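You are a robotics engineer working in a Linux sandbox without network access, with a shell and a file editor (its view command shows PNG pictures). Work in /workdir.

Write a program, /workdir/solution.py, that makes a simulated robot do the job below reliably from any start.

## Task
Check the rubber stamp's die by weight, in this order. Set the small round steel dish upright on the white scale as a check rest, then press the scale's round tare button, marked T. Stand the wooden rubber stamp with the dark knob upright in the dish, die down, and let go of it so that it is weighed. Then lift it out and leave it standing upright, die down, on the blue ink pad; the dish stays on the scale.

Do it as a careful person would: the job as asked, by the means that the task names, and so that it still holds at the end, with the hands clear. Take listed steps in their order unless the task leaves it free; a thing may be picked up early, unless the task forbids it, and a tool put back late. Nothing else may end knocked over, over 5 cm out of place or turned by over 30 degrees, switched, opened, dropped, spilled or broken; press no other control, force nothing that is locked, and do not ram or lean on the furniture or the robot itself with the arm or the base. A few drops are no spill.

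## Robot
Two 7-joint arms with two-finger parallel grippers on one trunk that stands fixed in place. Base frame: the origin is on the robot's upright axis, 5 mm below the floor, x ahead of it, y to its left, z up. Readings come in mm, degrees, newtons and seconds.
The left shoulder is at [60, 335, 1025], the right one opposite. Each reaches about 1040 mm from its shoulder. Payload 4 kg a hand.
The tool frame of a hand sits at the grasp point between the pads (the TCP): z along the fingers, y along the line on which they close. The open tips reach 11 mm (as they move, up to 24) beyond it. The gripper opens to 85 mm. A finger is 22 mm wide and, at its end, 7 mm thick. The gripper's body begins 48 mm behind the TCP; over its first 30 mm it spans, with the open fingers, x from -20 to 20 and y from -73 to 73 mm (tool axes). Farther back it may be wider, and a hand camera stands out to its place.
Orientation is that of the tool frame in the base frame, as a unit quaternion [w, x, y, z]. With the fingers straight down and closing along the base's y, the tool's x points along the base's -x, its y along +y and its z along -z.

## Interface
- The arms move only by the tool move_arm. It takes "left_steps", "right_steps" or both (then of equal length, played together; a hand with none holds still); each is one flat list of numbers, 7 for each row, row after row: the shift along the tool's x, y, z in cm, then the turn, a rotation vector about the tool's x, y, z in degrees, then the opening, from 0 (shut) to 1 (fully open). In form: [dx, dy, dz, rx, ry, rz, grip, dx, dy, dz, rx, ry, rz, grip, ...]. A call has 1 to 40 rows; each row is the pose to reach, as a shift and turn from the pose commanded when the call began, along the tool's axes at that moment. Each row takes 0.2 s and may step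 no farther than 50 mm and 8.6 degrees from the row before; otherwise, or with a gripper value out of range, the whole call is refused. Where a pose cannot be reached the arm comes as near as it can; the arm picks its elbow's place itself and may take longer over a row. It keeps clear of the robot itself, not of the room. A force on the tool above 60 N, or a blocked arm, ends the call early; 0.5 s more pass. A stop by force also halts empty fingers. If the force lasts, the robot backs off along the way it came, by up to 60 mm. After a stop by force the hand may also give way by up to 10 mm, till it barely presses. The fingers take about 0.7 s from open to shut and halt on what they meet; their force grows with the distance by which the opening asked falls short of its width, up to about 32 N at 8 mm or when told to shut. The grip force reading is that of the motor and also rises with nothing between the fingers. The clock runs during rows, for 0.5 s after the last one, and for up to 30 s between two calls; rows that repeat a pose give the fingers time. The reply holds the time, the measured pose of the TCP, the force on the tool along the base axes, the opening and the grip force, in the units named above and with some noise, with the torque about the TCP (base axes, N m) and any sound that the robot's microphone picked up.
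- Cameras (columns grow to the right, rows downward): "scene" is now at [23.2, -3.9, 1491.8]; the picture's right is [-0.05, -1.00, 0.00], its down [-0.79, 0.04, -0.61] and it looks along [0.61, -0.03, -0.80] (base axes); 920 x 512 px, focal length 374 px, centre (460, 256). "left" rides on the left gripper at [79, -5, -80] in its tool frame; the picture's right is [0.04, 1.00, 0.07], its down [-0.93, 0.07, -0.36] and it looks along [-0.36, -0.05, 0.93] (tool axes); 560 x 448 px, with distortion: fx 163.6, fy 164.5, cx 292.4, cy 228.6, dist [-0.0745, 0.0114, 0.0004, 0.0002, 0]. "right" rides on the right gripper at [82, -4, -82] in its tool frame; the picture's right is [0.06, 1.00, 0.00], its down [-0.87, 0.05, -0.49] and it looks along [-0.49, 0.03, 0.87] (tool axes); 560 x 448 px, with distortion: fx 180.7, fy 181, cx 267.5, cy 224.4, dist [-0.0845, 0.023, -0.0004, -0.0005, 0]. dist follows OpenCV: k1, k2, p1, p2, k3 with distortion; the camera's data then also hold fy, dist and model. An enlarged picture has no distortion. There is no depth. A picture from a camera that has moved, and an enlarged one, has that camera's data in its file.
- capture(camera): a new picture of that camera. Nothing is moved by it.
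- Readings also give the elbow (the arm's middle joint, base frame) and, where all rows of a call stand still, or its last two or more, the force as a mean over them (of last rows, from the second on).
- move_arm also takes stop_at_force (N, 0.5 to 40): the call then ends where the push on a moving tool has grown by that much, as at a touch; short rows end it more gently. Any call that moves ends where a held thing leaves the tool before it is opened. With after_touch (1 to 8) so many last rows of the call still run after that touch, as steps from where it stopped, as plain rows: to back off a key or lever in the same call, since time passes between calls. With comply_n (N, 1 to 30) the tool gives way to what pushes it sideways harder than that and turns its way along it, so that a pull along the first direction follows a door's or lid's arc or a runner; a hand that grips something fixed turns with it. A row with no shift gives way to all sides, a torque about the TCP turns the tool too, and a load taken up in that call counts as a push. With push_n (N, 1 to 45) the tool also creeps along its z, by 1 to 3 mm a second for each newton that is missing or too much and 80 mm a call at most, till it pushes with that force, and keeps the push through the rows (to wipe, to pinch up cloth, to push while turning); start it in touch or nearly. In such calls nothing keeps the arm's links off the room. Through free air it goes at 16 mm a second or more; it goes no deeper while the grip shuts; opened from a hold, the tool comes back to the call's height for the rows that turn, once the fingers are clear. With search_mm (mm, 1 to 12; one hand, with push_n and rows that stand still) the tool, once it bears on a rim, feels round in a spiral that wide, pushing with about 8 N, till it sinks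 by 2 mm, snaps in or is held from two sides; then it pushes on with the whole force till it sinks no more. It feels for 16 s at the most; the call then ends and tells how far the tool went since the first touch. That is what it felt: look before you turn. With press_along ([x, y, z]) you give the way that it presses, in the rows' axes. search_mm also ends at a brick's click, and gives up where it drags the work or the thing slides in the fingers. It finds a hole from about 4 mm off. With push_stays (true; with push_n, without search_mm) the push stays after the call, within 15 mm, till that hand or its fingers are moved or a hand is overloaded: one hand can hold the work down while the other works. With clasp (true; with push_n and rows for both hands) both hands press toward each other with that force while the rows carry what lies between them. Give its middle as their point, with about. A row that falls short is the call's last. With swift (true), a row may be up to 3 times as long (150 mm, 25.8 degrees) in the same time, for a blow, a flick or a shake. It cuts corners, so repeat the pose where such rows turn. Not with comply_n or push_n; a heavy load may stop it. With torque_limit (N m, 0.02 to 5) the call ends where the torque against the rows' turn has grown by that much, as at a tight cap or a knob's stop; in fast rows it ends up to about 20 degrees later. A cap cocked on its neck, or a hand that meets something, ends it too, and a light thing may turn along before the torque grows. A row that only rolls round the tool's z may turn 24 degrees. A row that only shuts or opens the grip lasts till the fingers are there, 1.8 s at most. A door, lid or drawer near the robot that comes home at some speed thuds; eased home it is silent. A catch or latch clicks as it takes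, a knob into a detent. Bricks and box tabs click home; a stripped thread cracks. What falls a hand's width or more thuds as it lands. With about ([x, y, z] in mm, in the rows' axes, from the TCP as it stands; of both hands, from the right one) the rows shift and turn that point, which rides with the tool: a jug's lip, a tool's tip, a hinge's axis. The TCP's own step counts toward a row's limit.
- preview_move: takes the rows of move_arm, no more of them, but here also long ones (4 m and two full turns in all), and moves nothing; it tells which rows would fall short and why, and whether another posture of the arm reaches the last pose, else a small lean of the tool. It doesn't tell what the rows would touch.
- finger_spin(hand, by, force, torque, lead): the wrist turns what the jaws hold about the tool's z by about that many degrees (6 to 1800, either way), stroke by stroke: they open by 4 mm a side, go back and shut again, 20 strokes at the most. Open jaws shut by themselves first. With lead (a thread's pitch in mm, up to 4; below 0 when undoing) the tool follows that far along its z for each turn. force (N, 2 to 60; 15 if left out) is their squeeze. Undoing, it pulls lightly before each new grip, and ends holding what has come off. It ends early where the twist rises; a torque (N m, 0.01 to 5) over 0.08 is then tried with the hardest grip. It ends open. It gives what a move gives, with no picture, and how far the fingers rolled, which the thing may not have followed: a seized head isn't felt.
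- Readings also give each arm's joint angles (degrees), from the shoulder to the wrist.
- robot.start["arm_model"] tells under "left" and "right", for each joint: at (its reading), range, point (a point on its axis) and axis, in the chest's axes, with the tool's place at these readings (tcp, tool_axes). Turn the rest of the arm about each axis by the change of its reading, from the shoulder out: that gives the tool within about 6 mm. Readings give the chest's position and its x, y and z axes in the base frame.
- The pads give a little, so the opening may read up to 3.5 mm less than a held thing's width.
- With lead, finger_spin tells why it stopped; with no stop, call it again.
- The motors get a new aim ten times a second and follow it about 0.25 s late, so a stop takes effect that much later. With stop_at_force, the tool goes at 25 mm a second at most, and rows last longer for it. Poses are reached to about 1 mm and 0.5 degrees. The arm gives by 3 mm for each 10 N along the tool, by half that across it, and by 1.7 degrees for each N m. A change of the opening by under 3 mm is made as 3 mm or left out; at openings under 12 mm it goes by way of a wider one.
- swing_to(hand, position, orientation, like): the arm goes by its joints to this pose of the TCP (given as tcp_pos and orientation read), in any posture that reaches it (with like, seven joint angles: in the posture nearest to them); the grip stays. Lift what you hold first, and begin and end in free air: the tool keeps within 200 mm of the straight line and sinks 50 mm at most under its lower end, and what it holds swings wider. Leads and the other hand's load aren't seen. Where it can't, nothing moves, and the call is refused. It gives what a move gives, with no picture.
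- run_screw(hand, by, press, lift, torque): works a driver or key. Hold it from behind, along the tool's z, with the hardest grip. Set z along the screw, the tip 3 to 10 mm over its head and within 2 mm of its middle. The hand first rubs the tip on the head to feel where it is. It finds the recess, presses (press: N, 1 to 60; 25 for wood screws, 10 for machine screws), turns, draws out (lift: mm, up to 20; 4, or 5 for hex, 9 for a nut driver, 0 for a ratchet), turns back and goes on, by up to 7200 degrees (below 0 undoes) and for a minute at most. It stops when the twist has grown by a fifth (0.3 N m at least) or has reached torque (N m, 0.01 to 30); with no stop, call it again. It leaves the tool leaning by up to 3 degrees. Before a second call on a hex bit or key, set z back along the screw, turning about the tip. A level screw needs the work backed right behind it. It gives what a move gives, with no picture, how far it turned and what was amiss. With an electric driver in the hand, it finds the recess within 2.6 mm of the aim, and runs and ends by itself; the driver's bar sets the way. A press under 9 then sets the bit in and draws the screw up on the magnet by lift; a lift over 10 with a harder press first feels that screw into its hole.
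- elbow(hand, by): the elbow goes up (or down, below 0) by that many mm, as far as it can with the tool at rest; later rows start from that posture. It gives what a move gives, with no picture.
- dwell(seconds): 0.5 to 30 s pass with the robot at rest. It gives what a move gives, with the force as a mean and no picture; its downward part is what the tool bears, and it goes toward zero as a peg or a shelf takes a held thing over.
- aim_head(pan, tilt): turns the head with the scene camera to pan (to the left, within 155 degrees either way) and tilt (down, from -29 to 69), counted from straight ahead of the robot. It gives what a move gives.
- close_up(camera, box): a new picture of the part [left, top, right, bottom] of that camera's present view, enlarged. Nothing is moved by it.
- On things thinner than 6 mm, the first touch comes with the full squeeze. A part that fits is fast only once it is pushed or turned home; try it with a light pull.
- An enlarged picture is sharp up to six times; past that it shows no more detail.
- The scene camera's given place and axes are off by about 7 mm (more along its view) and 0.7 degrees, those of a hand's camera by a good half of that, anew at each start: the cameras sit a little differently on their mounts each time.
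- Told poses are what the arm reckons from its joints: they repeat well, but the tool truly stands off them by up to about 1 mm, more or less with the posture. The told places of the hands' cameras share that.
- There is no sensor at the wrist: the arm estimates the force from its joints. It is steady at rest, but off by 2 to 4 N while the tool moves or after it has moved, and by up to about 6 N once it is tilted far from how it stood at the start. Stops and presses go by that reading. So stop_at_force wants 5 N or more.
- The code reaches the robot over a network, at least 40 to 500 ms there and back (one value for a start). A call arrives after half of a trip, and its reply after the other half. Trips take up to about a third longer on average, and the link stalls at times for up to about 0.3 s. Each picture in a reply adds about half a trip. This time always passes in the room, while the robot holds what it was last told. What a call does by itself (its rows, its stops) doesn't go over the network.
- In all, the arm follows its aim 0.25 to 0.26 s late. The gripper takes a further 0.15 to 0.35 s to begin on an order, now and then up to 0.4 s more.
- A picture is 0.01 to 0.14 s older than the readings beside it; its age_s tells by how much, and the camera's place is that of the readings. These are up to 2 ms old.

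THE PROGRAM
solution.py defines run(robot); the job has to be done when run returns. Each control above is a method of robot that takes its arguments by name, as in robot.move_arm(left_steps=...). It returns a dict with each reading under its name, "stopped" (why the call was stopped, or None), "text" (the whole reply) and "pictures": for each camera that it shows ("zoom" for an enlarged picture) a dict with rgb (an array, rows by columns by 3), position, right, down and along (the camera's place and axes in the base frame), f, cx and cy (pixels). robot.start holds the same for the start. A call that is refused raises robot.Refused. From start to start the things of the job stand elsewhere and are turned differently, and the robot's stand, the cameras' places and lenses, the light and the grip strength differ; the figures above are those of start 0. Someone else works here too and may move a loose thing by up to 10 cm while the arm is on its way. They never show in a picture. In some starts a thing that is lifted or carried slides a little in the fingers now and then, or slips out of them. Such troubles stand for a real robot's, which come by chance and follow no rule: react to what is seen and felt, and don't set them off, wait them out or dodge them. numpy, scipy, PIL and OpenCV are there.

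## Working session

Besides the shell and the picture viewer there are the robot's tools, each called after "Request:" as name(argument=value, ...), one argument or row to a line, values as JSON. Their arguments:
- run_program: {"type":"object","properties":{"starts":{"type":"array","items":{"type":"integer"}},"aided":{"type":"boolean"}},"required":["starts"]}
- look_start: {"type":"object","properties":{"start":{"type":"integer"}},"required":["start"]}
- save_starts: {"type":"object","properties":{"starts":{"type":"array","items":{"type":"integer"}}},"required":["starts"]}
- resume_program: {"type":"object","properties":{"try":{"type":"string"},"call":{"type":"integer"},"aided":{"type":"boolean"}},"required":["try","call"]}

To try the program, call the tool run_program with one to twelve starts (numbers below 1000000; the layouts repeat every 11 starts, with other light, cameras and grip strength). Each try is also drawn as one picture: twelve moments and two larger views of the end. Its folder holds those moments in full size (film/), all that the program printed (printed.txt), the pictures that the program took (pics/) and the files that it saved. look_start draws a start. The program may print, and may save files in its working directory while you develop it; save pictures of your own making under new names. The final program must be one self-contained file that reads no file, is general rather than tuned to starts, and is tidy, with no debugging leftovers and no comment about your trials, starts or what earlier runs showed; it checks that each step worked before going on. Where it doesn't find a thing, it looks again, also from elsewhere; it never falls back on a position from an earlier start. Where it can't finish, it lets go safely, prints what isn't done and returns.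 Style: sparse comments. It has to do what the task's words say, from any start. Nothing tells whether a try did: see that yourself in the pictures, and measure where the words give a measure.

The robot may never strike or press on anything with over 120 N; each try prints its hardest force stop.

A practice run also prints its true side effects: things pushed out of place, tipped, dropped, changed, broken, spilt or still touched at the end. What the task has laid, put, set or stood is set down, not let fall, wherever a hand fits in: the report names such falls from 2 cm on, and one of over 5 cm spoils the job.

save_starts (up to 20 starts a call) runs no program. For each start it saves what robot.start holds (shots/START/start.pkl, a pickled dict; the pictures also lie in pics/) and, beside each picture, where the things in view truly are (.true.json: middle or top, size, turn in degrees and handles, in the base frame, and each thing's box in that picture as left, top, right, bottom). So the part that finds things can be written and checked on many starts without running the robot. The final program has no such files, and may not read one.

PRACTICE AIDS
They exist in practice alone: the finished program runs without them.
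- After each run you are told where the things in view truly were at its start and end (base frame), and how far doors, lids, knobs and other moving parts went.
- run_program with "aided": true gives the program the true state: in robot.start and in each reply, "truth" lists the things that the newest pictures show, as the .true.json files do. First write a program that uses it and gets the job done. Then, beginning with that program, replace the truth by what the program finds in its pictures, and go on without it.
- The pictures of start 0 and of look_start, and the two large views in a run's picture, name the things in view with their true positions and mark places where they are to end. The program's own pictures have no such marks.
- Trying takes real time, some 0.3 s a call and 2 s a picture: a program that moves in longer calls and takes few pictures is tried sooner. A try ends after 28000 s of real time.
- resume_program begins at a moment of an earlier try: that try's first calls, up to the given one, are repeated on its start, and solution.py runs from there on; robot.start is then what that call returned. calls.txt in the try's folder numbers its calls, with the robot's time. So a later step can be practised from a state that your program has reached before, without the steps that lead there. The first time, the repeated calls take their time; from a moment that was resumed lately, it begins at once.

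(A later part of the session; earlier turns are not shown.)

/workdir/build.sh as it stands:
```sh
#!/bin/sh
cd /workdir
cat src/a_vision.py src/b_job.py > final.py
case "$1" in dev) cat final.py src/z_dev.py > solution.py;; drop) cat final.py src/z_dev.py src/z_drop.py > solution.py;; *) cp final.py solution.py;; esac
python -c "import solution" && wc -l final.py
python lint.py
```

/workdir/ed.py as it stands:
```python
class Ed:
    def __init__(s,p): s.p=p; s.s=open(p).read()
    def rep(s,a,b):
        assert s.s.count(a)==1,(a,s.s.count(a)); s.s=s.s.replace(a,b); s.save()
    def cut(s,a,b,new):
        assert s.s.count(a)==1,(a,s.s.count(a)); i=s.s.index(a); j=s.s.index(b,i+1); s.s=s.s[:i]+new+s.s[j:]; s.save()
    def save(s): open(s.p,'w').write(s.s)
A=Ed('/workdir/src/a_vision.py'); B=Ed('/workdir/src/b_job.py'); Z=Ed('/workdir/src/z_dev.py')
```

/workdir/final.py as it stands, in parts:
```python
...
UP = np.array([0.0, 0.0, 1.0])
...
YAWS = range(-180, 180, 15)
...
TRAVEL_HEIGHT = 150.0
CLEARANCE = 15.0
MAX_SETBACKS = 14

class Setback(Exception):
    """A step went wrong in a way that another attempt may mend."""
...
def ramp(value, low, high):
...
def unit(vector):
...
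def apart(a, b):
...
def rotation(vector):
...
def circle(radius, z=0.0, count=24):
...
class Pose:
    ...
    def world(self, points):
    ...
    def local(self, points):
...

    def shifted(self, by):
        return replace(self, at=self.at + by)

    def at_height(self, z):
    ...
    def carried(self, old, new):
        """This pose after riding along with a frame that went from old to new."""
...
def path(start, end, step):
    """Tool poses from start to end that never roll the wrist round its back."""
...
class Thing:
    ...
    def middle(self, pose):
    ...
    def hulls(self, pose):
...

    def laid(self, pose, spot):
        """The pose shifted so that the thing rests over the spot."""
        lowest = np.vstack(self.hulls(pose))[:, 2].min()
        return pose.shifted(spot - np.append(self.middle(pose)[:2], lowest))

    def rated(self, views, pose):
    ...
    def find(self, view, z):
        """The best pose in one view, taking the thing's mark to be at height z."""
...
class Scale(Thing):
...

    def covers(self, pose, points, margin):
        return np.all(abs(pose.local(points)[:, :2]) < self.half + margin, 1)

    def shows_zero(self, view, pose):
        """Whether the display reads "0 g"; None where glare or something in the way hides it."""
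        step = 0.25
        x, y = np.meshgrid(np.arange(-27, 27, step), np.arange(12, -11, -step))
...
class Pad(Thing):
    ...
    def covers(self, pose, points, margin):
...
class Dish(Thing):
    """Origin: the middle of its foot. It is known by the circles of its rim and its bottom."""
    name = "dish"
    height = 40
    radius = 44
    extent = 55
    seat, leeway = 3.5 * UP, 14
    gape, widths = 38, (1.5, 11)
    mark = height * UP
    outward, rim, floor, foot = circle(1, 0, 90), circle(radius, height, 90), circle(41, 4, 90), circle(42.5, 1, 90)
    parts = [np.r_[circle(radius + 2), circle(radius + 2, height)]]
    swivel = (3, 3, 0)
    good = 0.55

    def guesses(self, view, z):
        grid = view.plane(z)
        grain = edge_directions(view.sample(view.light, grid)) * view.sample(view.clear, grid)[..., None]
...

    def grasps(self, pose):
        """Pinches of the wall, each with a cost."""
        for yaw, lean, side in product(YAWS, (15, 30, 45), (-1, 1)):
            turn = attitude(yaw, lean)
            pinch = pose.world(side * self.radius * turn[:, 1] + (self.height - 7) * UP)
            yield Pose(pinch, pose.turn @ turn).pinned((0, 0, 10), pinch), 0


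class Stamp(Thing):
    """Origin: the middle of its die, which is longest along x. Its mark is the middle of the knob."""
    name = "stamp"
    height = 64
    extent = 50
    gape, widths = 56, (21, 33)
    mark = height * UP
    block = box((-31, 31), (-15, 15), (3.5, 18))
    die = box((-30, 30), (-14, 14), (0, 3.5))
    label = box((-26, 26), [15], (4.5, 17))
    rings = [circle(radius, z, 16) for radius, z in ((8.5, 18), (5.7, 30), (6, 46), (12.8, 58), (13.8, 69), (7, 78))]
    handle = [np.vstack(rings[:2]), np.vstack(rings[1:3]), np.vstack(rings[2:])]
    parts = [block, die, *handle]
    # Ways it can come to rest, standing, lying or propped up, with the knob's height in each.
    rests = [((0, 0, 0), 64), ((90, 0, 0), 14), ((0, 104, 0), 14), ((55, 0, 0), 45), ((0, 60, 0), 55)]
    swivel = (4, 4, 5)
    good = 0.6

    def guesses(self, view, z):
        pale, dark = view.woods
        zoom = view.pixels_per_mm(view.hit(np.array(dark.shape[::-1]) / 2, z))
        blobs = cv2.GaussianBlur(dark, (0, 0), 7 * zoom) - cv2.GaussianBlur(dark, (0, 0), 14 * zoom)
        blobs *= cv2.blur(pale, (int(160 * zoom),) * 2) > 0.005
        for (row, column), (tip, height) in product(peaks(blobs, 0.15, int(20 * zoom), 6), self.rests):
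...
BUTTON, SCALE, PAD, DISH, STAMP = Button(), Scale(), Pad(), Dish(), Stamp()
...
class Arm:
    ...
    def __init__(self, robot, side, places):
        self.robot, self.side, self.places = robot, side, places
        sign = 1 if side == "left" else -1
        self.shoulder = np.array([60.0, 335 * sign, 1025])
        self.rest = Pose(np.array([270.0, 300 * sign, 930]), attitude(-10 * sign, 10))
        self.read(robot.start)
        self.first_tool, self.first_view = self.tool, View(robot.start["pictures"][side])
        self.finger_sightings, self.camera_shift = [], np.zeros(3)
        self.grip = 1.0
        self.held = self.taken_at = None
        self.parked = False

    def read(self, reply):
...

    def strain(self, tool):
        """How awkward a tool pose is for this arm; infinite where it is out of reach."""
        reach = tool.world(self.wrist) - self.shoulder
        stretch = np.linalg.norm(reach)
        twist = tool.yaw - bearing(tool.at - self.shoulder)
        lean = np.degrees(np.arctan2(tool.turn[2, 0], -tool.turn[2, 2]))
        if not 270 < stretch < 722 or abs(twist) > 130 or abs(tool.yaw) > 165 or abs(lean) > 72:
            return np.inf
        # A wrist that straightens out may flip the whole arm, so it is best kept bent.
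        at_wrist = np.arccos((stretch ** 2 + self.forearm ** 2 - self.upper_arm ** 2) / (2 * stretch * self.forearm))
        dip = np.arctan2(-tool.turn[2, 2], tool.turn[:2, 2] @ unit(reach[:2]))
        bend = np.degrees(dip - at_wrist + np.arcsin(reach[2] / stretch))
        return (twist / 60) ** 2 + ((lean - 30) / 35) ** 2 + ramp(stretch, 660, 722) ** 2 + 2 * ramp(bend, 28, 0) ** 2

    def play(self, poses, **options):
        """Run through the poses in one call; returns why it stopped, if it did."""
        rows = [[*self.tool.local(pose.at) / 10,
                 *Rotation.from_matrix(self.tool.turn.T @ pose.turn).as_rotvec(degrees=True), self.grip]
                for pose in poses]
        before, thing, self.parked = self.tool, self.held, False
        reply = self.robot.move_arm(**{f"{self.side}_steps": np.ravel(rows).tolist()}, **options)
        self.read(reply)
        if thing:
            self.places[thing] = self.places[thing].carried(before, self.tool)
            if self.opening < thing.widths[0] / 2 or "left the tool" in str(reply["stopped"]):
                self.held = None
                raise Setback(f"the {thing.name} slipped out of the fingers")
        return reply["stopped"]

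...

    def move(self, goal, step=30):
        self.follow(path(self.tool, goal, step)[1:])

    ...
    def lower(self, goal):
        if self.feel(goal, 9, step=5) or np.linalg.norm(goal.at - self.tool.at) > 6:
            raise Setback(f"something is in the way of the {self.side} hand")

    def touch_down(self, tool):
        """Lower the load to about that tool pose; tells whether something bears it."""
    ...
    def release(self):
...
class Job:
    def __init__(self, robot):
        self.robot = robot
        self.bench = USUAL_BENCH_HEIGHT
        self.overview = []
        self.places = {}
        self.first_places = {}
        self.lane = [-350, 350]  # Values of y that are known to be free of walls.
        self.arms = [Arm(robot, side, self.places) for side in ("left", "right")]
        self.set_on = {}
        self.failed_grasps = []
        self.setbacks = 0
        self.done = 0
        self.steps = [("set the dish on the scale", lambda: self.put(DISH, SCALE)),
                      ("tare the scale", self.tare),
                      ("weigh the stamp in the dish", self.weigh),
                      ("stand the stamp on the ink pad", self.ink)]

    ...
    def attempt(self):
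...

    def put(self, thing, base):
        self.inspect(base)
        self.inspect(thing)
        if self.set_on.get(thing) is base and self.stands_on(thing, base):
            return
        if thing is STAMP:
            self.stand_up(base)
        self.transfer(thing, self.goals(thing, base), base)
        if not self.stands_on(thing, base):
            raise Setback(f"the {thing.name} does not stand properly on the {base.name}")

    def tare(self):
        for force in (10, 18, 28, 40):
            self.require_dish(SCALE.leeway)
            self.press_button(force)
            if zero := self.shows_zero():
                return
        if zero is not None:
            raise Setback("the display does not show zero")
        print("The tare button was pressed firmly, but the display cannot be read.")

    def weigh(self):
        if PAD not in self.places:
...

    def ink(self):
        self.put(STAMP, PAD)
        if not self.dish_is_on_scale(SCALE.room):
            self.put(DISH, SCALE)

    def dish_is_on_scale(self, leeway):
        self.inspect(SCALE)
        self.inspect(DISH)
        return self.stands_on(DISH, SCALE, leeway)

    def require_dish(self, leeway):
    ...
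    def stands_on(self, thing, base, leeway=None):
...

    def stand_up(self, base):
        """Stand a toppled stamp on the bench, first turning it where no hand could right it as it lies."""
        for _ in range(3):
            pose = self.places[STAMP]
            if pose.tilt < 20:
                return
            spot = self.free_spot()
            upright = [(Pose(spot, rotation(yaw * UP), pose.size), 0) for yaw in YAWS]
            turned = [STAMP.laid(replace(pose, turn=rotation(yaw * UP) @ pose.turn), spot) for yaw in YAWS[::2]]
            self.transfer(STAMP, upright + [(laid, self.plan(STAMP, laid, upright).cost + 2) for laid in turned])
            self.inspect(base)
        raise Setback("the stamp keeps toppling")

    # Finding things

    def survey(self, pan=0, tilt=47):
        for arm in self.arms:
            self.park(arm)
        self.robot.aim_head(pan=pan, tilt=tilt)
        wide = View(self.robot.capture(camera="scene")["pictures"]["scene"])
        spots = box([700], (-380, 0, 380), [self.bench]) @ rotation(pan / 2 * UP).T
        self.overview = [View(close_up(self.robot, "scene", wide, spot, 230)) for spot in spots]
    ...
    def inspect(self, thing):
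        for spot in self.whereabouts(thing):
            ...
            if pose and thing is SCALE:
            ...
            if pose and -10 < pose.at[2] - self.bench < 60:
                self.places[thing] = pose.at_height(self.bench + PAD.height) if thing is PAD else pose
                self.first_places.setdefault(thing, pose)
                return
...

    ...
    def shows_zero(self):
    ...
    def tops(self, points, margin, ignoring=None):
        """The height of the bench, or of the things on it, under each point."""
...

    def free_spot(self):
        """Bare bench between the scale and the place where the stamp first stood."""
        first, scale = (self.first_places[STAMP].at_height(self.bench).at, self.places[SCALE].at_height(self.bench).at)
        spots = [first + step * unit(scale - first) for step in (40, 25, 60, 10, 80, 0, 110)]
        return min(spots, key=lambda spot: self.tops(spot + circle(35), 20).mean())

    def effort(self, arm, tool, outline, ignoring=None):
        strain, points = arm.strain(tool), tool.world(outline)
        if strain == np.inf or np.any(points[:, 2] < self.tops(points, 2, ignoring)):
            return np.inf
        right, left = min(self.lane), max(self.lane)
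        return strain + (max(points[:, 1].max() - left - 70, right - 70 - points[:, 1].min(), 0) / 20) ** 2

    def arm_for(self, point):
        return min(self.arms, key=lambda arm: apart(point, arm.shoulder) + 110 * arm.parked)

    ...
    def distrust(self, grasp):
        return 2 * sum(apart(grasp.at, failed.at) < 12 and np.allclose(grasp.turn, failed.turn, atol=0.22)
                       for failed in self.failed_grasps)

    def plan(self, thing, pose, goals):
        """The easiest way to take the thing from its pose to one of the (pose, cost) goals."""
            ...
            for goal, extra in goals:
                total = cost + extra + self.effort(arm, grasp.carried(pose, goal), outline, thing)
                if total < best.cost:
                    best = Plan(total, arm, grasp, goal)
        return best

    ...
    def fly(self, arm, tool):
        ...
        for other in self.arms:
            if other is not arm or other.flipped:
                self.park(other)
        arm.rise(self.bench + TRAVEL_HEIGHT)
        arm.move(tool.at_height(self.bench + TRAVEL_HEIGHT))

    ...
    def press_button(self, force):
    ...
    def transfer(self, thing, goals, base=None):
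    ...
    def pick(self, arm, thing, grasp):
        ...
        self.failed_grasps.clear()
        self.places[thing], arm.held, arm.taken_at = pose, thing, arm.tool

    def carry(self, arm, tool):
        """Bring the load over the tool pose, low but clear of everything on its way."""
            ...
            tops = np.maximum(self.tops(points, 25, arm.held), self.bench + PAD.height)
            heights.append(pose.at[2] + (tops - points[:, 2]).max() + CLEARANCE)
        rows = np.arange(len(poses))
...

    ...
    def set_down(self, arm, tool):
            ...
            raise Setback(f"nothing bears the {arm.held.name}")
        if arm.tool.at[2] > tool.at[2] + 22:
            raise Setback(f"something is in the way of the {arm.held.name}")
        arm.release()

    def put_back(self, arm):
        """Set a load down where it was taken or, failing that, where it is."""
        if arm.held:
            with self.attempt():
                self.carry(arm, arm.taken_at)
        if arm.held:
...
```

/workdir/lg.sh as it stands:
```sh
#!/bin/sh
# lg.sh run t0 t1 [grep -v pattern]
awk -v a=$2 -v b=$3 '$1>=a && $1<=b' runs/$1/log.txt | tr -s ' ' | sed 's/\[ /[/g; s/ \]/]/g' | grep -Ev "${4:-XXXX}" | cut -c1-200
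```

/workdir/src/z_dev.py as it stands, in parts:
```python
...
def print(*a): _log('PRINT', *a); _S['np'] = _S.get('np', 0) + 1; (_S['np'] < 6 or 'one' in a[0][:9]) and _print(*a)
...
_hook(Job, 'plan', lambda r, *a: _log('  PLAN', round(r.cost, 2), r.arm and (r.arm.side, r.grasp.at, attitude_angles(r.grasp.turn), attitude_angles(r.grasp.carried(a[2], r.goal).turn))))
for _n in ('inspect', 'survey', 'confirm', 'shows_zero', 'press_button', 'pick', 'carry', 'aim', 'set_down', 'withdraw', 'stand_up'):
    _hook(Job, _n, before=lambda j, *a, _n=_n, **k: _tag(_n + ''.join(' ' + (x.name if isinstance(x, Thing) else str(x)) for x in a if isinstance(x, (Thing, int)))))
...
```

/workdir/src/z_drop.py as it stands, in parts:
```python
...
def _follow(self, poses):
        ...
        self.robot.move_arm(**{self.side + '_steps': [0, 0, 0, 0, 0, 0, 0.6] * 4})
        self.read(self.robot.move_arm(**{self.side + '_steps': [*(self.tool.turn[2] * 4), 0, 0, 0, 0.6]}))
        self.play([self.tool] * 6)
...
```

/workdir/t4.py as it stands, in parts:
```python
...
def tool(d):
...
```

View /workdir/v/a.png

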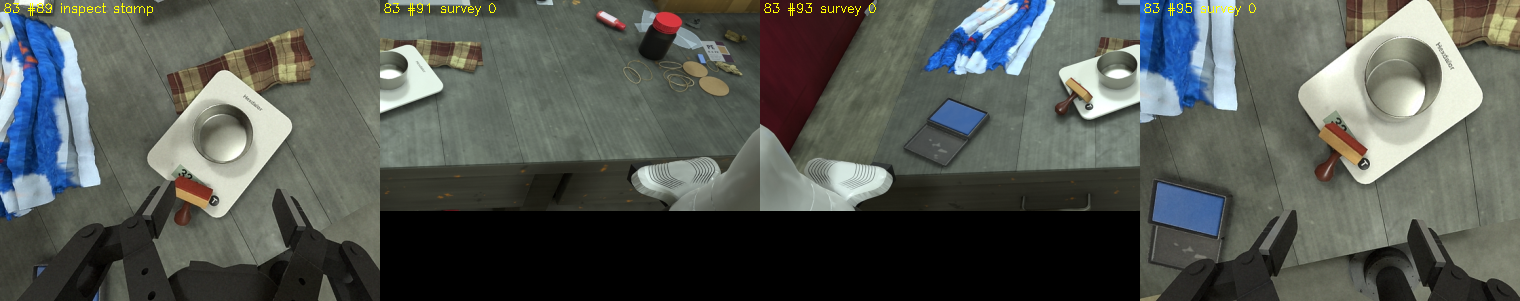

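```bash
cd /workdir && cat > e5.py <<'EOF'
from ed import *
A.rep('''    rests = [((0, 0, 0), 64), ((90, 0, 0), 14), ((0, 104, 0), 14), ((55, 0, 0), 45), ((0, 60, 0), 55)]
''','''    rests = [((0, 0, 0), 64), ((45, 0, 0), 60), ((70, 0, 0), 35), ((90, 0, 0), 14), ((112, 0, 0), 10),
             ((0, 65, 0), 55), ((0, 107, 0), 10)]
''')
A.rep('''    def laid(self, pose, spot):
        """The pose shifted so that the thing rests over the spot."""
        lowest = np.vstack(self.hulls(pose))[:, 2].min()
        return pose.shifted(spot - np.append(self.middle(pose)[:2], lowest))
''','''    def lowest(self, pose):
        return np.vstack(self.hulls(pose))[:, 2].min()

    def laid(self, pose, spot):
        """The pose shifted so that the thing rests over the spot."""
        return pose.shifted(spot - np.append(self.middle(pose)[:2], self.lowest(pose)))
''')
A.rep("    gape, widths = 38, (1.5, 11)\n","    gape, widths, clearance = 38, (1.5, 11), 20\n")
A.rep("    gape, widths = 56, (21, 33)\n","    gape, widths, clearance = 56, (21, 33), 15\n")
A.rep("CLEARANCE = 15.0\n","")
A.rep("MAX_SETBACKS = 14","MAX_SETBACKS = 16")

B.rep('''    def strain(self, tool):
''','''    def can_move(self, start, end):
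        return all(np.linalg.norm(tool.world(self.wrist) - self.shoulder) < 728 for tool in path(start, end, 30))

    def strain(self, tool):
''')
B.cut("        before, thing, self.parked = self.tool","    def move(self",'''        before, width, thing, self.parked = self.tool, self.opening, self.held, False
        reply = self.robot.move_arm(**{f"{self.side}_steps": np.ravel(rows).tolist()}, **options)
        self.read(reply)
        if thing:
            self.places[thing] = self.places[thing].carried(before, self.tool)
            if self.opening < thing.widths[0] / 2 or "left the tool" in str(reply["stopped"]):
                self.held = None
                raise Setback(f"the {thing.name} slipped out of the fingers")
            if self.opening < width - 2:
                self.way_back = None
                raise Setback(f"the {thing.name} is sliding out of the fingers")
        return reply["stopped"]

    def follow(self, poses):
        """A load goes in short hops, so that it is not dragged far if it slides down in the fingers."""
        rows = 3 if self.held else 40
        for first in range(0, len(poses), rows):
            part = poses[first:first + rows]
            if stopped := self.play(part):
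                raise Setback(stopped)
            if not self.tool.is_near(part[-1], 15):
                raise Setback(f"the {self.side} arm falls short")

''')
A.rep('''    def shifted(self, by):
''','''    def is_near(self, other, distance):
        return np.linalg.norm(self.at - other.at) < distance and np.allclose(self.turn, other.turn, atol=0.2)

    def shifted(self, by):
''')
B.rep("or np.linalg.norm(goal.at - self.tool.at) > 6:","or not self.tool.is_near(goal, 6):")
B.rep("self.held = self.taken_at = None","self.held = self.way_back = None")
B.rep('lambda: self.put(DISH, SCALE)),','self.place_dish),')
B.cut("    def put(self, thing, base):","    def ink(self):",'''    def place_dish(self):
        self.clear_scale()
        self.put(DISH, SCALE)

    def tare(self):
        for force in (10, 18, 28, 40):
            self.require_dish(SCALE.leeway)
            self.press_button(force)
            if zero := self.shows_zero():
                return
        if zero is not None:
            raise Setback("the display does not show zero")
        print("The tare button was pressed firmly, but the display cannot be read.")

    def weigh(self):
        if PAD not in self.places:
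            self.inspect(PAD)
        self.clear_scale()
        self.require_dish(SCALE.room)
        if self.shows_zero() is False:
            self.done = 1
            raise Setback("the display no longer shows zero")
        self.put(STAMP, DISH)
        self.robot.dwell(seconds=2)
        if self.shows_zero():
            raise Setback("the scale does not register the stamp")

''')
B.rep('''    def dish_is_on_scale(self, leeway):
''','''    def put(self, thing, base):
        self.inspect(base)
        self.inspect(thing)
        if self.set_on.get(thing) is base and self.stands_on(thing, base):
            return
        if thing is STAMP and self.places[STAMP].tilt > 20:
            self.set_stamp_aside()
            raise Setback("the stamp had toppled")
        self.transfer(thing, self.goals(thing, base), base)
        if not self.stands_on(thing, base):
            raise Setback(f"the {thing.name} does not stand properly on the {base.name}")

    def clear_scale(self):
        """Take the stamp away if an earlier attempt left it on the scale or in the dish."""
        if STAMP in self.places:
            self.inspect(STAMP)
            block = self.places[STAMP].world(STAMP.block)
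            if any(thing.covers(self.places[thing], block, 0).any() for thing in (SCALE, DISH)):
                self.set_stamp_aside()

    def dish_is_on_scale(self, leeway):
''')
B.cut("    def stand_up(self, base):","    # Finding things",'''    def set_stamp_aside(self):
        """Stand the stamp on the bench or, if no hand can right it as it lies, lay it so that one can."""
        pose, spot = self.places[STAMP], self.free_spot()
        goals = [(Pose(spot, rotation(yaw * UP), pose.size), 0) for yaw in YAWS]
        if not self.plan(STAMP, pose, goals).arm:
            flat = rotation(max(100 - pose.tilt, 0) * unit(np.cross(UP, pose.turn[:, 2]))) @ pose.turn
            laid = [STAMP.laid(replace(pose, turn=rotation(yaw * UP) @ flat), spot) for yaw in YAWS[::2]]
            goals = [(turned, self.plan(STAMP, turned, goals).cost) for turned in laid]
        self.transfer(STAMP, goals)

''')
B.rep('''                self.places[thing] = pose.at_height(self.bench + PAD.height) if thing is PAD else pose
''','''                self.places[thing] = thing.settled(pose, self.bench)
''')
A.rep('''    def laid(self, pose, spot):
''','''    def settled(self, pose, bench):
        """The measured pose, with its height mended by what is known of the bench."""
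        return pose

    def laid(self, pose, spot):
''')
A.rep('''    def covers(self, pose, points, margin):
        return np.all(abs(pose.local(points)[:, :2]) < self.half + 4 + margin, 1)
''','''    def covers(self, pose, points, margin):
        return np.all(abs(pose.local(points)[:, :2]) < self.half + 4 + margin, 1)

    def settled(self, pose, bench):
        return pose.at_height(bench + self.height)
''')
A.rep('''    def grasps(self, pose):
        """Grips across''','''    def settled(self, pose, bench):
        return pose.shifted(max(bench - self.lowest(pose), 0) * UP)

    def grasps(self, pose):
        """Grips across''')
B.cut("    def free_spot(self):","    def effort(",'''    def free_spot(self):
        """Bare bench within easy reach, between where the stamp first stood and the scale or the pad."""
        first, scale, pad = (self.first_places[thing].at_height(self.bench).at for thing in (STAMP, SCALE, PAD))

        def drawbacks(spot):
            crowding = (self.tops(spot + circle(35), 20) > self.bench).mean() + ramp(apart(spot, pad), 160, 60)
            stretch = ramp(min(apart(spot, arm.shoulder) for arm in self.arms), 600, 800)
            return 3 * crowding + stretch + ramp(spot[0], 640, 440)

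        return min([*np.linspace(first, scale, 12), *np.linspace(first, pad, 12)], key=drawbacks)

''')
B.rep('''        return 2 * sum(apart(grasp.at, failed.at) < 12 and np.allclose(grasp.turn, failed.turn, atol=0.22)
                       for failed in self.failed_grasps)
''','''        return 2 * sum(grasp.is_near(failed, 15) for failed in self.failed_grasps)
''')
B.rep('''                total = cost + extra + self.effort(arm, grasp.carried(pose, goal), outline, thing)
                if total < best.cost:
''','''                end = grasp.carried(pose, goal)
                total = cost + extra + self.effort(arm, end, outline, thing)
                if total < best.cost and arm.can_move(self.aloft(grasp), self.aloft(end)):
''')
B.rep('''    def arm_for(self, point):
''','''    def aloft(self, tool):
        return tool.at_height(self.bench + TRAVEL_HEIGHT)

    def arm_for(self, point):
''')
B.rep('''            if other is not arm or other.flipped:
''','''            if other is not arm or arm.flipped or not arm.can_move(self.aloft(arm.tool), self.aloft(tool)):
''')
B.rep("        arm.move(tool.at_height(self.bench + TRAVEL_HEIGHT))","        arm.move(self.aloft(tool))")
B.rep('''        self.places[thing], arm.held, arm.taken_at = pose, thing, arm.tool
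''','''        self.places[thing], arm.held, arm.way_back = pose, thing, arm.tool
        if thing is STAMP and 8 < apart(pose.at, self.places[DISH].at) < DISH.radius:
            # Draw the block away from the wall, where it could wedge and lift the dish.
            arm.move(arm.tool.shifted(self.places[DISH].at - pose.at).at_height(arm.tool.at[2] + 8), step=6)
''')
B.rep("(tops - points[:, 2]).max() + CLEARANCE)","(tops - points[:, 2]).max() + arm.held.clearance)")
B.rep("tool.at[2] + 22:","tool.at[2] + 27:")
B.cut('''        if arm.held:
            with self.attempt():
                self.carry(arm, arm.taken_at)''','''                arm.release()''','''        if arm.held and arm.way_back:
            with self.attempt():
                self.carry(arm, arm.way_back)
        if arm.held:
            with self.attempt():
                arm.touch_down(arm.tool.shifted((self.bench - arm.held.lowest(self.places[arm.held])) * UP))
''')
Z.rep("'stand_up'","'set_stamp_aside'")
EOF
python e5.py && ./build.sh drop
```

```text
1107 final.py
NAME varied 326
NAME drawbacks 938
NAME varied 324
NAME trouble 767
```

```bash
cd /workdir && python - <<'EOF'
from ed import *
D=Ed('/workdir/src/z_drop.py')
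D.cut("_SC = ","_D = ","_SC = [(1, 'end', 95, 135), (2, 'end', 15, 30), (2, 'end', 15, 30), (2, 'end', 25, 50), (2, 'end', 50, 125), (3, 'start', 15, 70), (3, 'end', 25, 50), (3, 'end', 150, 200)]\n")
D.rep("self.tool.turn[2] * 4)","self.tool.turn[2] * (4 if lo < 150 else 0))")
EOF
./build.sh drop
```

```text
1107 final.py
NAME varied 326
NAME drawbacks 938
NAME varied 324
NAME trouble 767
```

Request:
run_program(
  starts=[85,86,87,88,89,90,91,92,93,94,95,78],
  aided=true,
)

```text
start 85: the program ran to its end; ended at 364 s after 259 calls; force stops 0; side effects: none; picture: runs/014_start85/film.png
truly, at the start (base frame, mm): steel thinner dish middle [628.0, -378.0, 779.0], turned 77.0 degrees; kitchen scale middle [665.0, -16.0, 768.0], turned -85.0 degrees; kitchen scale tare button middle [584.0, -78.0, 778.0], slid to -0.0 (shut 0.0, open 2.0); rubber stamp middle [733.0, 264.0, 798.0], turned 120.0 degrees; ink pad top [615.0, 398.0, 773.0], turned -103.0 degrees; ink pad middle [650.0, 390.0, 767.0], turned -103.0 degrees; checked cloth middle [858.0, -163.0, 761.0], its own corners [[814.0, -33.0, 761.0], [814.0, -301.0, 761.0], [789.0, -275.0, 763.0], [836.0, -19.0, 762.0]], 50% lying open; left bench drawer middle [697.0, 63.0, 605.0], slid to 0.0 (shut 0.0, open 320.0)
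truly, at the end (base frame, mm): steel thinner dish middle [673.0, -13.0, 797.0], turned 108.0 degrees; kitchen scale middle [665.0, -15.0, 768.0], turned -85.0 degrees; kitchen scale tare button middle [584.0, -77.0, 778.0], slid to -0.0 (shut 0.0, open 2.0); rubber stamp middle [614.0, 397.0, 812.0], turned 77.0 degrees; ink pad top [616.0, 398.0, 773.0], turned -103.0 degrees; ink pad middle [651.0, 390.0, 767.0], turned -103.0 degrees
truly, parts that move: kitchen scale tare button slides from 0 (shut) to 2 (open) mm: -0 at the start, -0 to 2 on the way, -0 at the end; left bench drawer slides from 0 (shut) to 320 (open) mm: 0 at the start, 0 to 0 on the way, 0 at the end
TEST let go (1, 'end') 128
Setback: the dish slipped out of the fingers
Setback: the stamp slipped out of the fingers
Done.

start 86: the program ran to its end; ended at 666 s after 380 calls; force stops 0; side effects: none; picture: runs/014_start86/film.png
truly, at the start (base frame, mm): steel thinner dish middle [696.0, -451.0, 778.0], turned 139.0 degrees; kitchen scale middle [654.0, -106.0, 767.0], turned -93.0 degrees; kitchen scale tare button middle [565.0, -156.0, 777.0], slid to -0.0 (shut 0.0, open 2.0); rubber stamp middle [677.0, 78.0, 797.0], turned 136.0 degrees; ink pad top [611.0, 255.0, 772.0], turned 9.0 degrees; ink pad middle [605.0, 291.0, 766.0], turned 9.0 degrees; left bench drawer middle [687.0, 80.0, 604.0], slid to 0.0 (shut 0.0, open 320.0)
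truly, at the end (base frame, mm): steel thinner dish middle [663.0, -107.0, 796.0], turned 162.0 degrees; kitchen scale middle [654.0, -106.0, 767.0], turned -93.0 degrees; kitchen scale tare button middle [565.0, -156.0, 777.0], slid to -0.0 (shut 0.0, open 2.0); rubber stamp middle [609.0, 254.0, 811.0], turned -170.0 degrees; ink pad top [611.0, 255.0, 772.0], turned 9.0 degrees; ink pad middle [605.0, 291.0, 766.0], turned 9.0 degrees
truly, parts that move: kitchen scale tare button slides from 0 (shut) to 2 (open) mm: -0 at the start, -0 to 1.2 on the way, -0 at the end; left bench drawer slides from 0 (shut) to 320 (open) mm: 0 at the start, 0 to 0 on the way, 0 at the end
TEST let go (2, 'end') 108
Setback: the stamp slipped out of the fingers
Setback: the stamp had toppled
Setback: the stamp had toppled
Done.

start 87: the program ran to its end; ended at 346 s after 236 calls; force stops 0; side effects: none; picture: runs/014_start87/film.png
truly, at the start (base frame, mm): steel thinner dish middle [697.0, -225.0, 776.0], turned -170.0 degrees; kitchen scale middle [681.0, -25.0, 765.0], turned -25.0 degrees; kitchen scale tare button middle [695.0, -126.0, 775.0], slid to -0.0 (shut 0.0, open 2.0); rubber stamp middle [727.0, 234.0, 795.0], turned -112.0 degrees; ink pad top [614.0, 465.0, 770.0], turned 176.0 degrees; ink pad middle [611.0, 430.0, 764.0], turned 176.0 degrees
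truly, at the end (base frame, mm): steel thinner dish middle [685.0, -19.0, 794.0], turned -154.0 degrees; kitchen scale middle [681.0, -25.0, 765.0], turned -25.0 degrees; kitchen scale tare button middle [695.0, -126.0, 775.0], slid to -0.0 (shut 0.0, open 2.0); rubber stamp middle [613.0, 464.0, 809.0], turned 178.0 degrees; ink pad top [614.0, 466.0, 770.0], turned 176.0 degrees; ink pad middle [611.0, 430.0, 764.0], turned 176.0 degrees
truly, parts that move: kitchen scale tare button slides from 0 (shut) to 2 (open) mm: -0 at the start, -0 to 1.1 on the way, -0 at the end; left bench drawer slides from 0 (shut) to 320 (open) mm: 0 at the start, 0 to 0 on the way, 0 at the end
TEST let go (1, 'end') 134
Setback: the dish slipped out of the fingers
Done.

start 88: the program ran to its end; ended at 671 s after 337 calls; force stops 0; side effects: none; picture: runs/014_start88/film.png
truly, at the start (base frame, mm): steel thinner dish middle [647.0, -511.0, 775.0], turned -57.0 degrees; kitchen scale middle [661.0, -125.0, 764.0], turned -90.0 degrees; kitchen scale tare button middle [575.0, -180.0, 774.0], slid to -0.0 (shut 0.0, open 2.0); rubber stamp middle [574.0, 107.0, 794.0], turned 100.0 degrees; ink pad top [676.0, 427.0, 769.0], turned 87.0 degrees; rubber band middle [707.0, -665.0, 757.0]; rubber band middle [722.0, -692.0, 756.0]; checked cloth middle [823.0, -191.0, 758.0], its own corners [[790.0, -59.0, 758.0], [769.0, -326.0, 758.0], [745.0, -297.0, 759.0], [813.0, -46.0, 759.0]], 50% lying open
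truly, at the end (base frame, mm): steel thinner dish middle [670.0, -126.0, 793.0], turned -14.0 degrees; kitchen scale middle [661.0, -125.0, 764.0], turned -90.0 degrees; kitchen scale tare button middle [575.0, -180.0, 774.0], slid to -0.0 (shut 0.0, open 2.0); rubber stamp middle [677.0, 425.0, 808.0], turned -93.0 degrees; ink pad top [677.0, 427.0, 769.0], turned 87.0 degrees; ink pad middle [641.0, 429.0, 763.0], turned 87.0 degrees
truly, parts that move: kitchen scale tare button slides from 0 (shut) to 2 (open) mm: -0 at the start, -0 to 0.3 on the way, -0 at the end; left bench drawer slides from 0 (shut) to 320 (open) mm: 0 at the start, 0 to 0 on the way, 0 at the end
TEST let go (3, 'end') 44
Setback: the stamp slipped out of the fingers
Setback: the stamp had toppled
Setback: the stamp had toppled
Done.

start 89: the program ran to its end; ended at 353 s after 238 calls; force stops 0; side effects: none; picture: runs/014_start89/film.png
truly, at the start (base frame, mm): steel thinner dish middle [742.0, -509.0, 777.0], turned -11.0 degrees; kitchen scale middle [638.0, -187.0, 766.0], turned 76.0 degrees; rubber stamp middle [686.0, -25.0, 796.0], turned 15.0 degrees; ink pad top [635.0, 206.0, 771.0], turned -123.0 degrees; ink pad middle [665.0, 187.0, 765.0], turned -123.0 degrees; cardboard disc middle [582.0, -894.0, 758.0], turned -109.0 degrees; wooden ink paddle middle [508.0, -1064.0, 872.0], turned -97.0 degrees; paddle tin middle [479.0, -1061.0, 812.0], turned -97.0 degrees; rubber band middle [652.0, -837.0, 759.0]; rubber band middle [661.0, -848.0, 758.0]; rubber band middle [672.0, -847.0, 758.0]; rubber band middle [694.0, -746.0, 759.0]
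truly, at the end (base frame, mm): steel thinner dish middle [632.0, -184.0, 795.0], turned 6.0 degrees; kitchen scale middle [638.0, -187.0, 766.0], turned 76.0 degrees; rubber stamp middle [635.0, 208.0, 810.0], turned 57.0 degrees; ink pad top [635.0, 206.0, 771.0], turned -123.0 degrees; ink pad middle [665.0, 187.0, 765.0], turned -123.0 degrees
truly, parts that move: kitchen scale tare button slides from 0 (shut) to 2 (open) mm: -0 at the start, -0 to 1 on the way, -0 at the end; left bench drawer slides from 0 (shut) to 320 (open) mm: 0 at the start, 0 to 0 on the way, 0 at the end
TEST let go (1, 'end') 130
Setback: the dish slipped out of the fingers
Done.

start 90: the program ran to its end; ended at 391 s after 238 calls; force stops 0; side effects: none; picture: runs/014_start90/film.png
truly, at the start (base frame, mm): steel thinner dish middle [789.0, -289.0, 762.0], turned 119.0 degrees; kitchen scale middle [692.0, -49.0, 750.0], turned -90.0 degrees; kitchen scale tare button middle [605.0, -103.0, 761.0], slid to -0.0 (shut 0.0, open 2.0); rubber stamp middle [676.0, 266.0, 780.0], turned 46.0 degrees; ink pad top [749.0, 600.0, 755.0], turned 84.0 degrees
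truly, at the end (base frame, mm): steel thinner dish middle [701.0, -48.0, 780.0], turned 137.0 degrees; kitchen scale middle [692.0, -49.0, 750.0], turned -90.0 degrees; kitchen scale tare button middle [605.0, -103.0, 761.0], slid to -0.0 (shut 0.0, open 2.0); rubber stamp middle [749.0, 601.0, 795.0], turned 82.0 degrees; ink pad top [749.0, 600.0, 756.0], turned 84.0 degrees
truly, parts that move: kitchen scale tare button slides from 0 (shut) to 2 (open) mm: -0 at the start, -0 to 0.5 on the way, -0 at the end; left bench drawer slides from 0 (shut) to 320 (open) mm: 0 at the start, 0 to 0 on the way, 0 at the end
TEST let go (3, 'end') 43
Setback: the stamp slipped out of the fingers
Done.

start 91: the program ran to its end; ended at 448 s after 244 calls; force stops 0; side effects: none; picture: runs/014_start91/film.png
truly, at the start (base frame, mm): steel thinner dish middle [805.0, -356.0, 778.0], turned -37.0 degrees; kitchen scale middle [655.0, -26.0, 767.0], turned 27.0 degrees; kitchen scale tare button middle [742.0, -78.0, 777.0], slid to -0.0 (shut 0.0, open 2.0); rubber stamp middle [608.0, 406.0, 797.0], turned -137.0 degrees; ink pad top [674.0, 569.0, 772.0], turned 76.0 degrees; cardboard disc middle [776.0, -712.0, 760.0], turned 81.0 degrees; wooden ink paddle middle [756.0, -897.0, 873.0], turned -83.0 degrees; paddle tin middle [728.0, -901.0, 813.0], turned -83.0 degrees
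truly, at the end (base frame, mm): steel thinner dish middle [652.0, -19.0, 796.0], turned -8.0 degrees; kitchen scale middle [655.0, -26.0, 767.0], turned 27.0 degrees; kitchen scale tare button middle [742.0, -78.0, 777.0], slid to -0.0 (shut 0.0, open 2.0); rubber stamp middle [675.0, 570.0, 811.0], turned -104.0 degrees; ink pad top [674.0, 569.0, 772.0], turned 76.0 degrees
truly, parts that move: kitchen scale tare button slides from 0 (shut) to 2 (open) mm: -0 at the start, -0 to 1.9 on the way, -0 at the end; left bench drawer slides from 0 (shut) to 320 (open) mm: 0 at the start, 0 to 0 on the way, 0 at the end
TEST let go (1, 'end') 103
Setback: the dish slipped out of the fingers
Done.

start 92: the program ran to its end; ended at 491 s after 285 calls; force stops 0; side effects: none; picture: runs/014_start92/film.png
truly, at the start (base frame, mm): steel thinner dish middle [821.0, -362.0, 777.0], turned 0.0 degrees; kitchen scale middle [708.0, -26.0, 766.0], turned 159.0 degrees; kitchen scale tare button middle [688.0, 74.0, 776.0], slid to -0.0 (shut 0.0, open 2.0); rubber stamp middle [641.0, 209.0, 796.0], turned 25.0 degrees; ink pad top [602.0, 269.0, 771.0], turned 21.0 degrees; ink pad middle [589.0, 303.0, 765.0], turned 21.0 degrees
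truly, at the end (base frame, mm): steel thinner dish middle [707.0, -36.0, 795.0], turned 10.0 degrees; kitchen scale middle [708.0, -26.0, 766.0], turned 159.0 degrees; kitchen scale tare button middle [688.0, 74.0, 776.0], slid to -0.0 (shut 0.0, open 2.0); rubber stamp middle [602.0, 270.0, 810.0], turned 21.0 degrees; ink pad top [602.0, 269.0, 771.0], turned 21.0 degrees; ink pad middle [589.0, 303.0, 765.0], turned 21.0 degrees
truly, parts that move: kitchen scale tare button slides from 0 (shut) to 2 (open) mm: -0 at the start, -0 to 1.5 on the way, -0 at the end; left bench drawer slides from 0 (shut) to 320 (open) mm: 0 at the start, 0 to 0 on the way, 0 at the end
TEST let go (2, 'end') 20
Setback: the stamp slipped out of the fingers
Done.

start 93: the program ran to its end; ended at 637 s after 399 calls; force stops 0; side effects: none; picture: runs/014_start93/film.png
truly, at the start (base frame, mm): steel thinner dish middle [720.0, -408.0, 768.0], turned 27.0 degrees; kitchen scale middle [794.0, -9.0, 757.0], turned -66.0 degrees; kitchen scale tare button middle [738.0, -94.0, 767.0], slid to -0.0 (shut 0.0, open 2.0); rubber stamp middle [631.0, 233.0, 786.0], turned -122.0 degrees; ink pad top [651.0, 436.0, 761.0], turned 125.0 degrees; ink pad middle [622.0, 415.0, 756.0], turned 125.0 degrees
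truly, at the end (base frame, mm): steel thinner dish middle [801.0, -7.0, 786.0], turned 77.0 degrees; kitchen scale middle [794.0, -9.0, 757.0], turned -66.0 degrees; kitchen scale tare button middle [738.0, -94.0, 767.0], slid to -0.0 (shut 0.0, open 2.0); rubber stamp middle [648.0, 437.0, 801.0], turned -55.0 degrees; ink pad top [651.0, 436.0, 762.0], turned 125.0 degrees; ink pad middle [622.0, 415.0, 756.0], turned 125.0 degrees
truly, parts that move: kitchen scale tare button slides from 0 (shut) to 2 (open) mm: -0 at the start, -0 to 1.3 on the way, -0 at the end; left bench drawer slides from 0 (shut) to 320 (open) mm: 0 at the start, 0 to 0 on the way, 0 at the end
TEST let go (1, 'end') 116
Setback: the dish slipped out of the fingers
Setback: the dish is not to be seen
Setback: the stamp slipped out of the fingers
Done.

start 94: the program ran to its end; ended at 377 s after 237 calls; force stops 0; side effects: none; picture: runs/014_start94/film.png
truly, at the start (base frame, mm): steel thinner dish middle [760.0, -346.0, 766.0], turned 7.0 degrees; kitchen scale middle [776.0, 24.0, 756.0], turned -154.0 degrees; kitchen scale tare button middle [689.0, 77.0, 765.0], slid to -0.0 (shut 0.0, open 2.0); rubber stamp middle [749.0, 305.0, 785.0], turned -132.0 degrees; ink pad top [668.0, 354.0, 760.0], turned 65.0 degrees; ink pad middle [635.0, 369.0, 754.0], turned 65.0 degrees; wooden ink paddle middle [668.0, -895.0, 861.0], turned -88.0 degrees; paddle tin middle [640.0, -896.0, 801.0], turned -88.0 degrees
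truly, at the end (base frame, mm): steel thinner dish middle [782.0, 14.0, 785.0], turned 69.0 degrees; kitchen scale middle [776.0, 23.0, 756.0], turned -155.0 degrees; kitchen scale tare button middle [690.0, 77.0, 765.0], slid to -0.0 (shut 0.0, open 2.0); rubber stamp middle [668.0, 353.0, 799.0], turned -115.0 degrees; ink pad top [668.0, 354.0, 760.0], turned 65.0 degrees; ink pad middle [635.0, 369.0, 754.0], turned 65.0 degrees
truly, parts that move: kitchen scale tare button slides from 0 (shut) to 2 (open) mm: -0 at the start, -0 to 1.6 on the way, -0 at the end; left bench drawer slides from 0 (shut) to 320 (open) mm: 0 at the start, 0 to 0 on the way, 0 at the end
TEST let go (3, 'end') 165
Setback: the stamp slipped out of the fingers
Setback: stopped in row 3 (left hand): the held thing left the tool; the commanded pose is now the measured one
Done.

start 95: the program ran to its end; ended at 470 s after 291 calls; force stops 0; side effects: none; picture: runs/014_start95/film.png
truly, at the start (base frame, mm): steel thinner dish middle [703.0, -302.0, 761.0], turned -21.0 degrees; kitchen scale middle [671.0, -62.0, 750.0], turned -6.0 degrees; kitchen scale tare button middle [716.0, -154.0, 760.0], slid to -0.0 (shut 0.0, open 2.0); rubber stamp middle [661.0, 163.0, 780.0], turned 78.0 degrees; ink pad top [742.0, 371.0, 755.0], turned 120.0 degrees; checked cloth middle [906.0, -78.0, 743.0], its own corners [[858.0, 50.0, 744.0], [867.0, -218.0, 743.0], [841.0, -192.0, 745.0], [880.0, 65.0, 745.0]], 50% lying open
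truly, at the end (base frame, mm): steel thinner dish middle [673.0, -52.0, 779.0], turned -2.0 degrees; kitchen scale middle [671.0, -62.0, 750.0], turned -6.0 degrees; kitchen scale tare button middle [716.0, -154.0, 760.0], slid to -0.0 (shut 0.0, open 2.0); rubber stamp middle [741.0, 371.0, 794.0], turned 121.0 degrees; ink pad top [743.0, 371.0, 755.0], turned 120.0 degrees
truly, parts that move: kitchen scale tare button slides from 0 (shut) to 2 (open) mm: -0 at the start, -0 to 1 on the way, -0 at the end; left bench drawer slides from 0 (shut) to 320 (open) mm: 0 at the start, 0 to 0 on the way, 0 at the end
TEST let go (2, 'end') 25
Setback: the stamp slipped out of the fingers
Done.

start 78: the program ran to its end; ended at 389 s after 237 calls; force stops 0; side effects: none; picture: runs/014_start78/film.png
truly, at the start (base frame, mm): steel thinner dish middle [742.0, -510.0, 777.0], turned -11.0 degrees; kitchen scale middle [638.0, -187.0, 766.0], turned 76.0 degrees; rubber stamp middle [686.0, -25.0, 796.0], turned 15.0 degrees; ink pad top [635.0, 206.0, 771.0], turned -123.0 degrees; ink pad middle [665.0, 186.0, 765.0], turned -123.0 degrees
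truly, at the end (base frame, mm): steel thinner dish middle [631.0, -184.0, 795.0], turned 8.0 degrees; kitchen scale middle [638.0, -187.0, 766.0], turned 76.0 degrees; rubber stamp middle [637.0, 207.0, 810.0], turned 59.0 degrees; ink pad top [635.0, 206.0, 771.0], turned -123.0 degrees; ink pad middle [665.0, 186.0, 765.0], turned -123.0 degrees
truly, parts that move: kitchen scale tare button slides from 0 (shut) to 2 (open) mm: -0 at the start, -0 to 2 on the way, -0 at the end; left bench drawer slides from 0 (shut) to 320 (open) mm: 0 at the start, 0 to 0 on the way, 0 at the end
TEST let go (1, 'end') 125
Setback: the dish slipped out of the fingers
Done.
```

```bash
cd /workdir && python ev.py '014_start*' | cut -c1-130; t=$(grep "TEST" runs/014_start93/log.txt | awk '{print $1}'); ./lg.sh 014_start93 $t 330 ' mo | sw | fit |scale' | cut -c1-110 | grep -v "NONE" | head -40; ./lg.sh 014_start93 $t 330 ' mo | sw | fit |scale' | grep -c "find.*NONE"
```

```text
== 014_start78
  #18 confirm dish -> inspect scale: steel thinner dish [ 742. -510.  777.] -> [ 673. -302.  790.] tilt 21
== 014_start85
  #18 confirm dish -> inspect scale: steel thinner dish [ 628. -378.  779.] -> [ 656. -167.  779.] tilt 0
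  #84 confirm stamp -> inspect ink pad: rubber stamp [677. -12. 820.] -> [629. 177. 798.] tilt 0
== 014_start86
  #59 confirm stamp -> inspect stamp: rubber stamp [677.  78. 797.] -> [714.  52. 773.] tilt 91
  #82 aim -> inspect stamp: rubber stamp [672. 100. 806.] -> [672.  98. 773.] tilt 91
== 014_start87
  #18 confirm dish -> inspect scale: steel thinner dish [ 697. -225.  776.] -> [ 663. -199.  776.] tilt 0
== 014_start88
  #75 confirm stamp -> inspect ink pad: rubber stamp [ 673. -126.  816.] -> [739. 351. 770.] tilt 91
  #85 aim -> inspect stamp: rubber stamp [624. 253. 803.] -> [624. 255. 770.] tilt 91
== 014_start89
  #18 confirm dish -> inspect scale: steel thinner dish [ 742. -509.  777.] -> [ 671. -298.  791.] tilt 22
== 014_start90
  #75 confirm stamp -> inspect ink pad: rubber stamp [701. -48. 802.] -> [763. 556. 796.] tilt 3
== 014_start91
  #18 confirm dish -> inspect scale: steel thinner dish [ 805. -356.  778.] -> [ 693. -109.  796.] tilt 0
== 014_start92
  #59 confirm stamp -> inspect stamp: rubber stamp [641. 209. 796.] -> [710. -41. 818.] tilt 0
== 014_start93
  #18 confirm dish -> inspect scale: steel thinner dish [ 720. -408.  768.] -> [ 783. -126.  780.] tilt 21
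== 014_start94
  #75 confirm stamp -> inspect ink pad: rubber stamp [782.  13. 808.] -> [738. 191. 785.] tilt 0
== 014_start95
  #59 confirm stamp -> inspect stamp: steel thinner dish [673. -55. 779.] -> [673. -51. 779.] tilt 0
  #59 confirm stamp -> inspect stamp: rubber stamp [661. 163. 780.] -> [679. -47. 802.] tilt 0
 70.2 TEST let go (1, 'end', 95, 135) 116.23321883268449
 77.4 PRINT Setback: the dish slipped out of the fingers
 84.8 inspect dish
 90.2 find #23 z796 dish [783.7 -125.7 776.8] y1 t21 s1.020 q0.71 | y72.0 t21 err [0.7 0.3 -3.2]
 96.5 find #26 z796 dish [783.7 -125.6 776.7] y1 t21 s1.024 q0.72 | y72.0 t21 err [0.7 0.4 -3.3]
 99.9 survey 0
 106.7 survey 25
 113.4 survey -25
 130.3 find #42 z796 dish [460.2 -296. 774.9] y2 t25 s1.152 q0.65 | y72.0 t21 err [-322.8 -170. -5.1]
 137.6 find #45 z796 dish [389.6 -195.2 781.7] y0 t19 s0.747 q0.56 | y72.0 t21 err [-393.4 -69.2 1.7]
 145.3 find #48 z796 dish [457.2 -50.6 773.9] y1 t18 s1.150 q0.58 | y72.0 t21 err [-325.8 75.4 -6.1]
 148.0 find #49 z796 dish [461.8 -126.1 775.1] y3 t23 s1.131 q0.58 | y72.0 t21 err [-321.2 -0.1 -4.9]
 161.7 find #54 z796 dish [457.7 -57.5 774.2] y1 t17 s1.136 q0.56 | y72.0 t21 err [-325.3 68.5 -5.8]
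 180.2 cal left [-1.6 -4.4 0.9]
 180.2 find #61 z796 dish [455.7 55.7 774.2] y-4 t20 s1.154 q0.56 | y72.0 t21 err [-327.3 181.7 -5.8]
 183.8 cal left [-1.4 -4.4 0.8]
 187.9 cal left [-1.6 -4.3 0.7]
 206.9 find #67 z796 dish [874.9 -685.1 775.2] y-0 t10 s1.049 q0.64 | y72.0 t21 err [91.9 -559.1 -4.8]
 209.6 find #68 z796 dish [778.9 -124.3 777.6] y3 t22 s0.980 q0.82 | y72.0 t21 err [-4.1 1.7 -2.4]
 213.5 find #69 z796 dish [787.7 -129.8 778.2] y0 t5 s0.885 q0.56 | y72.0 t21 err [4.7 -3.8 -1.8]
 216.6 find #71 z796 dish [783. -125.5 776.9] y0 t21 s1.013 q0.73 | y72.0 t21 err [-0. 0.5 -3.1]
 223.2 find #74 z796 dish [783. -125.4 776.7] y1 t21 s1.023 q0.74 | y72.0 t21 err [-0. 0.6 -3.3]
 229.8 find #77 z796 dish [783.4 -125.4 776.7] y2 t22 s1.031 q0.70 | y72.0 t21 err [0.4 0.6 -3.3]
 232.7 find #79 z796 dish [783.4 -125.8 776.7] y2 t22 s1.027 q0.73 | y72.0 t21 err [0.4 0.2 -3.3]
 239.2 find #82 z796 dish [783.1 -125.3 776.7] y2 t21 s1.025 q0.75 | y72.0 t21 err [0.1 0.7 -3.3]
 263.2 PRINT Setback: the dish is not to be seen
 271.5 inspect dish
 274.1 find #93 z795 dish [784.3 -128. 776.2] y1 t21 s1.021 q0.73 | y72.0 t21 err [1.3 -2. -3.8]
 277.3 find #95 z795 dish [784.6 -127.2 776.] y1 t20 s1.024 q0.80 | y72.0 t21 err [1.6 -1.2 -4.]
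 277.3 TRI [94, 96] dish [783.4 -126.8 780.3] y1 t21 s1.000 q0.79 | y72.0 t21 err [0.4 -0.8 0.3]
 277.3 PLAN 0.61 ('right', array([761.5, -100.3, 815.8]), array([17.2, 30.2, 23.7]), array([30., 30., 0.]))
 277.3 pick dish
 292.9 confirm dish
 298.3 carry
 306.9 aim
 306.9 set_down
 318.7 inspect dish
 323.7 find #100 z795 dish [803.5 -11.9 773.8] y0 t1 s1.075 q0.81 | y77.0 t0 err [1.5 -4.9 -12.2]
 327.5 find #102 z795 dish [802.1 -7.8 773.7] y0 t3 s1.079 q0.86 | y77.0 t0 err [0.1 -0.8 -12.3]
 327.5 TRI [101, 103] dish [800.9 -6.3 785.8] y-0 t0 s1.008 q0.77 | y77.0 t0 err [-1.1 0.7 -0.2]
33
```

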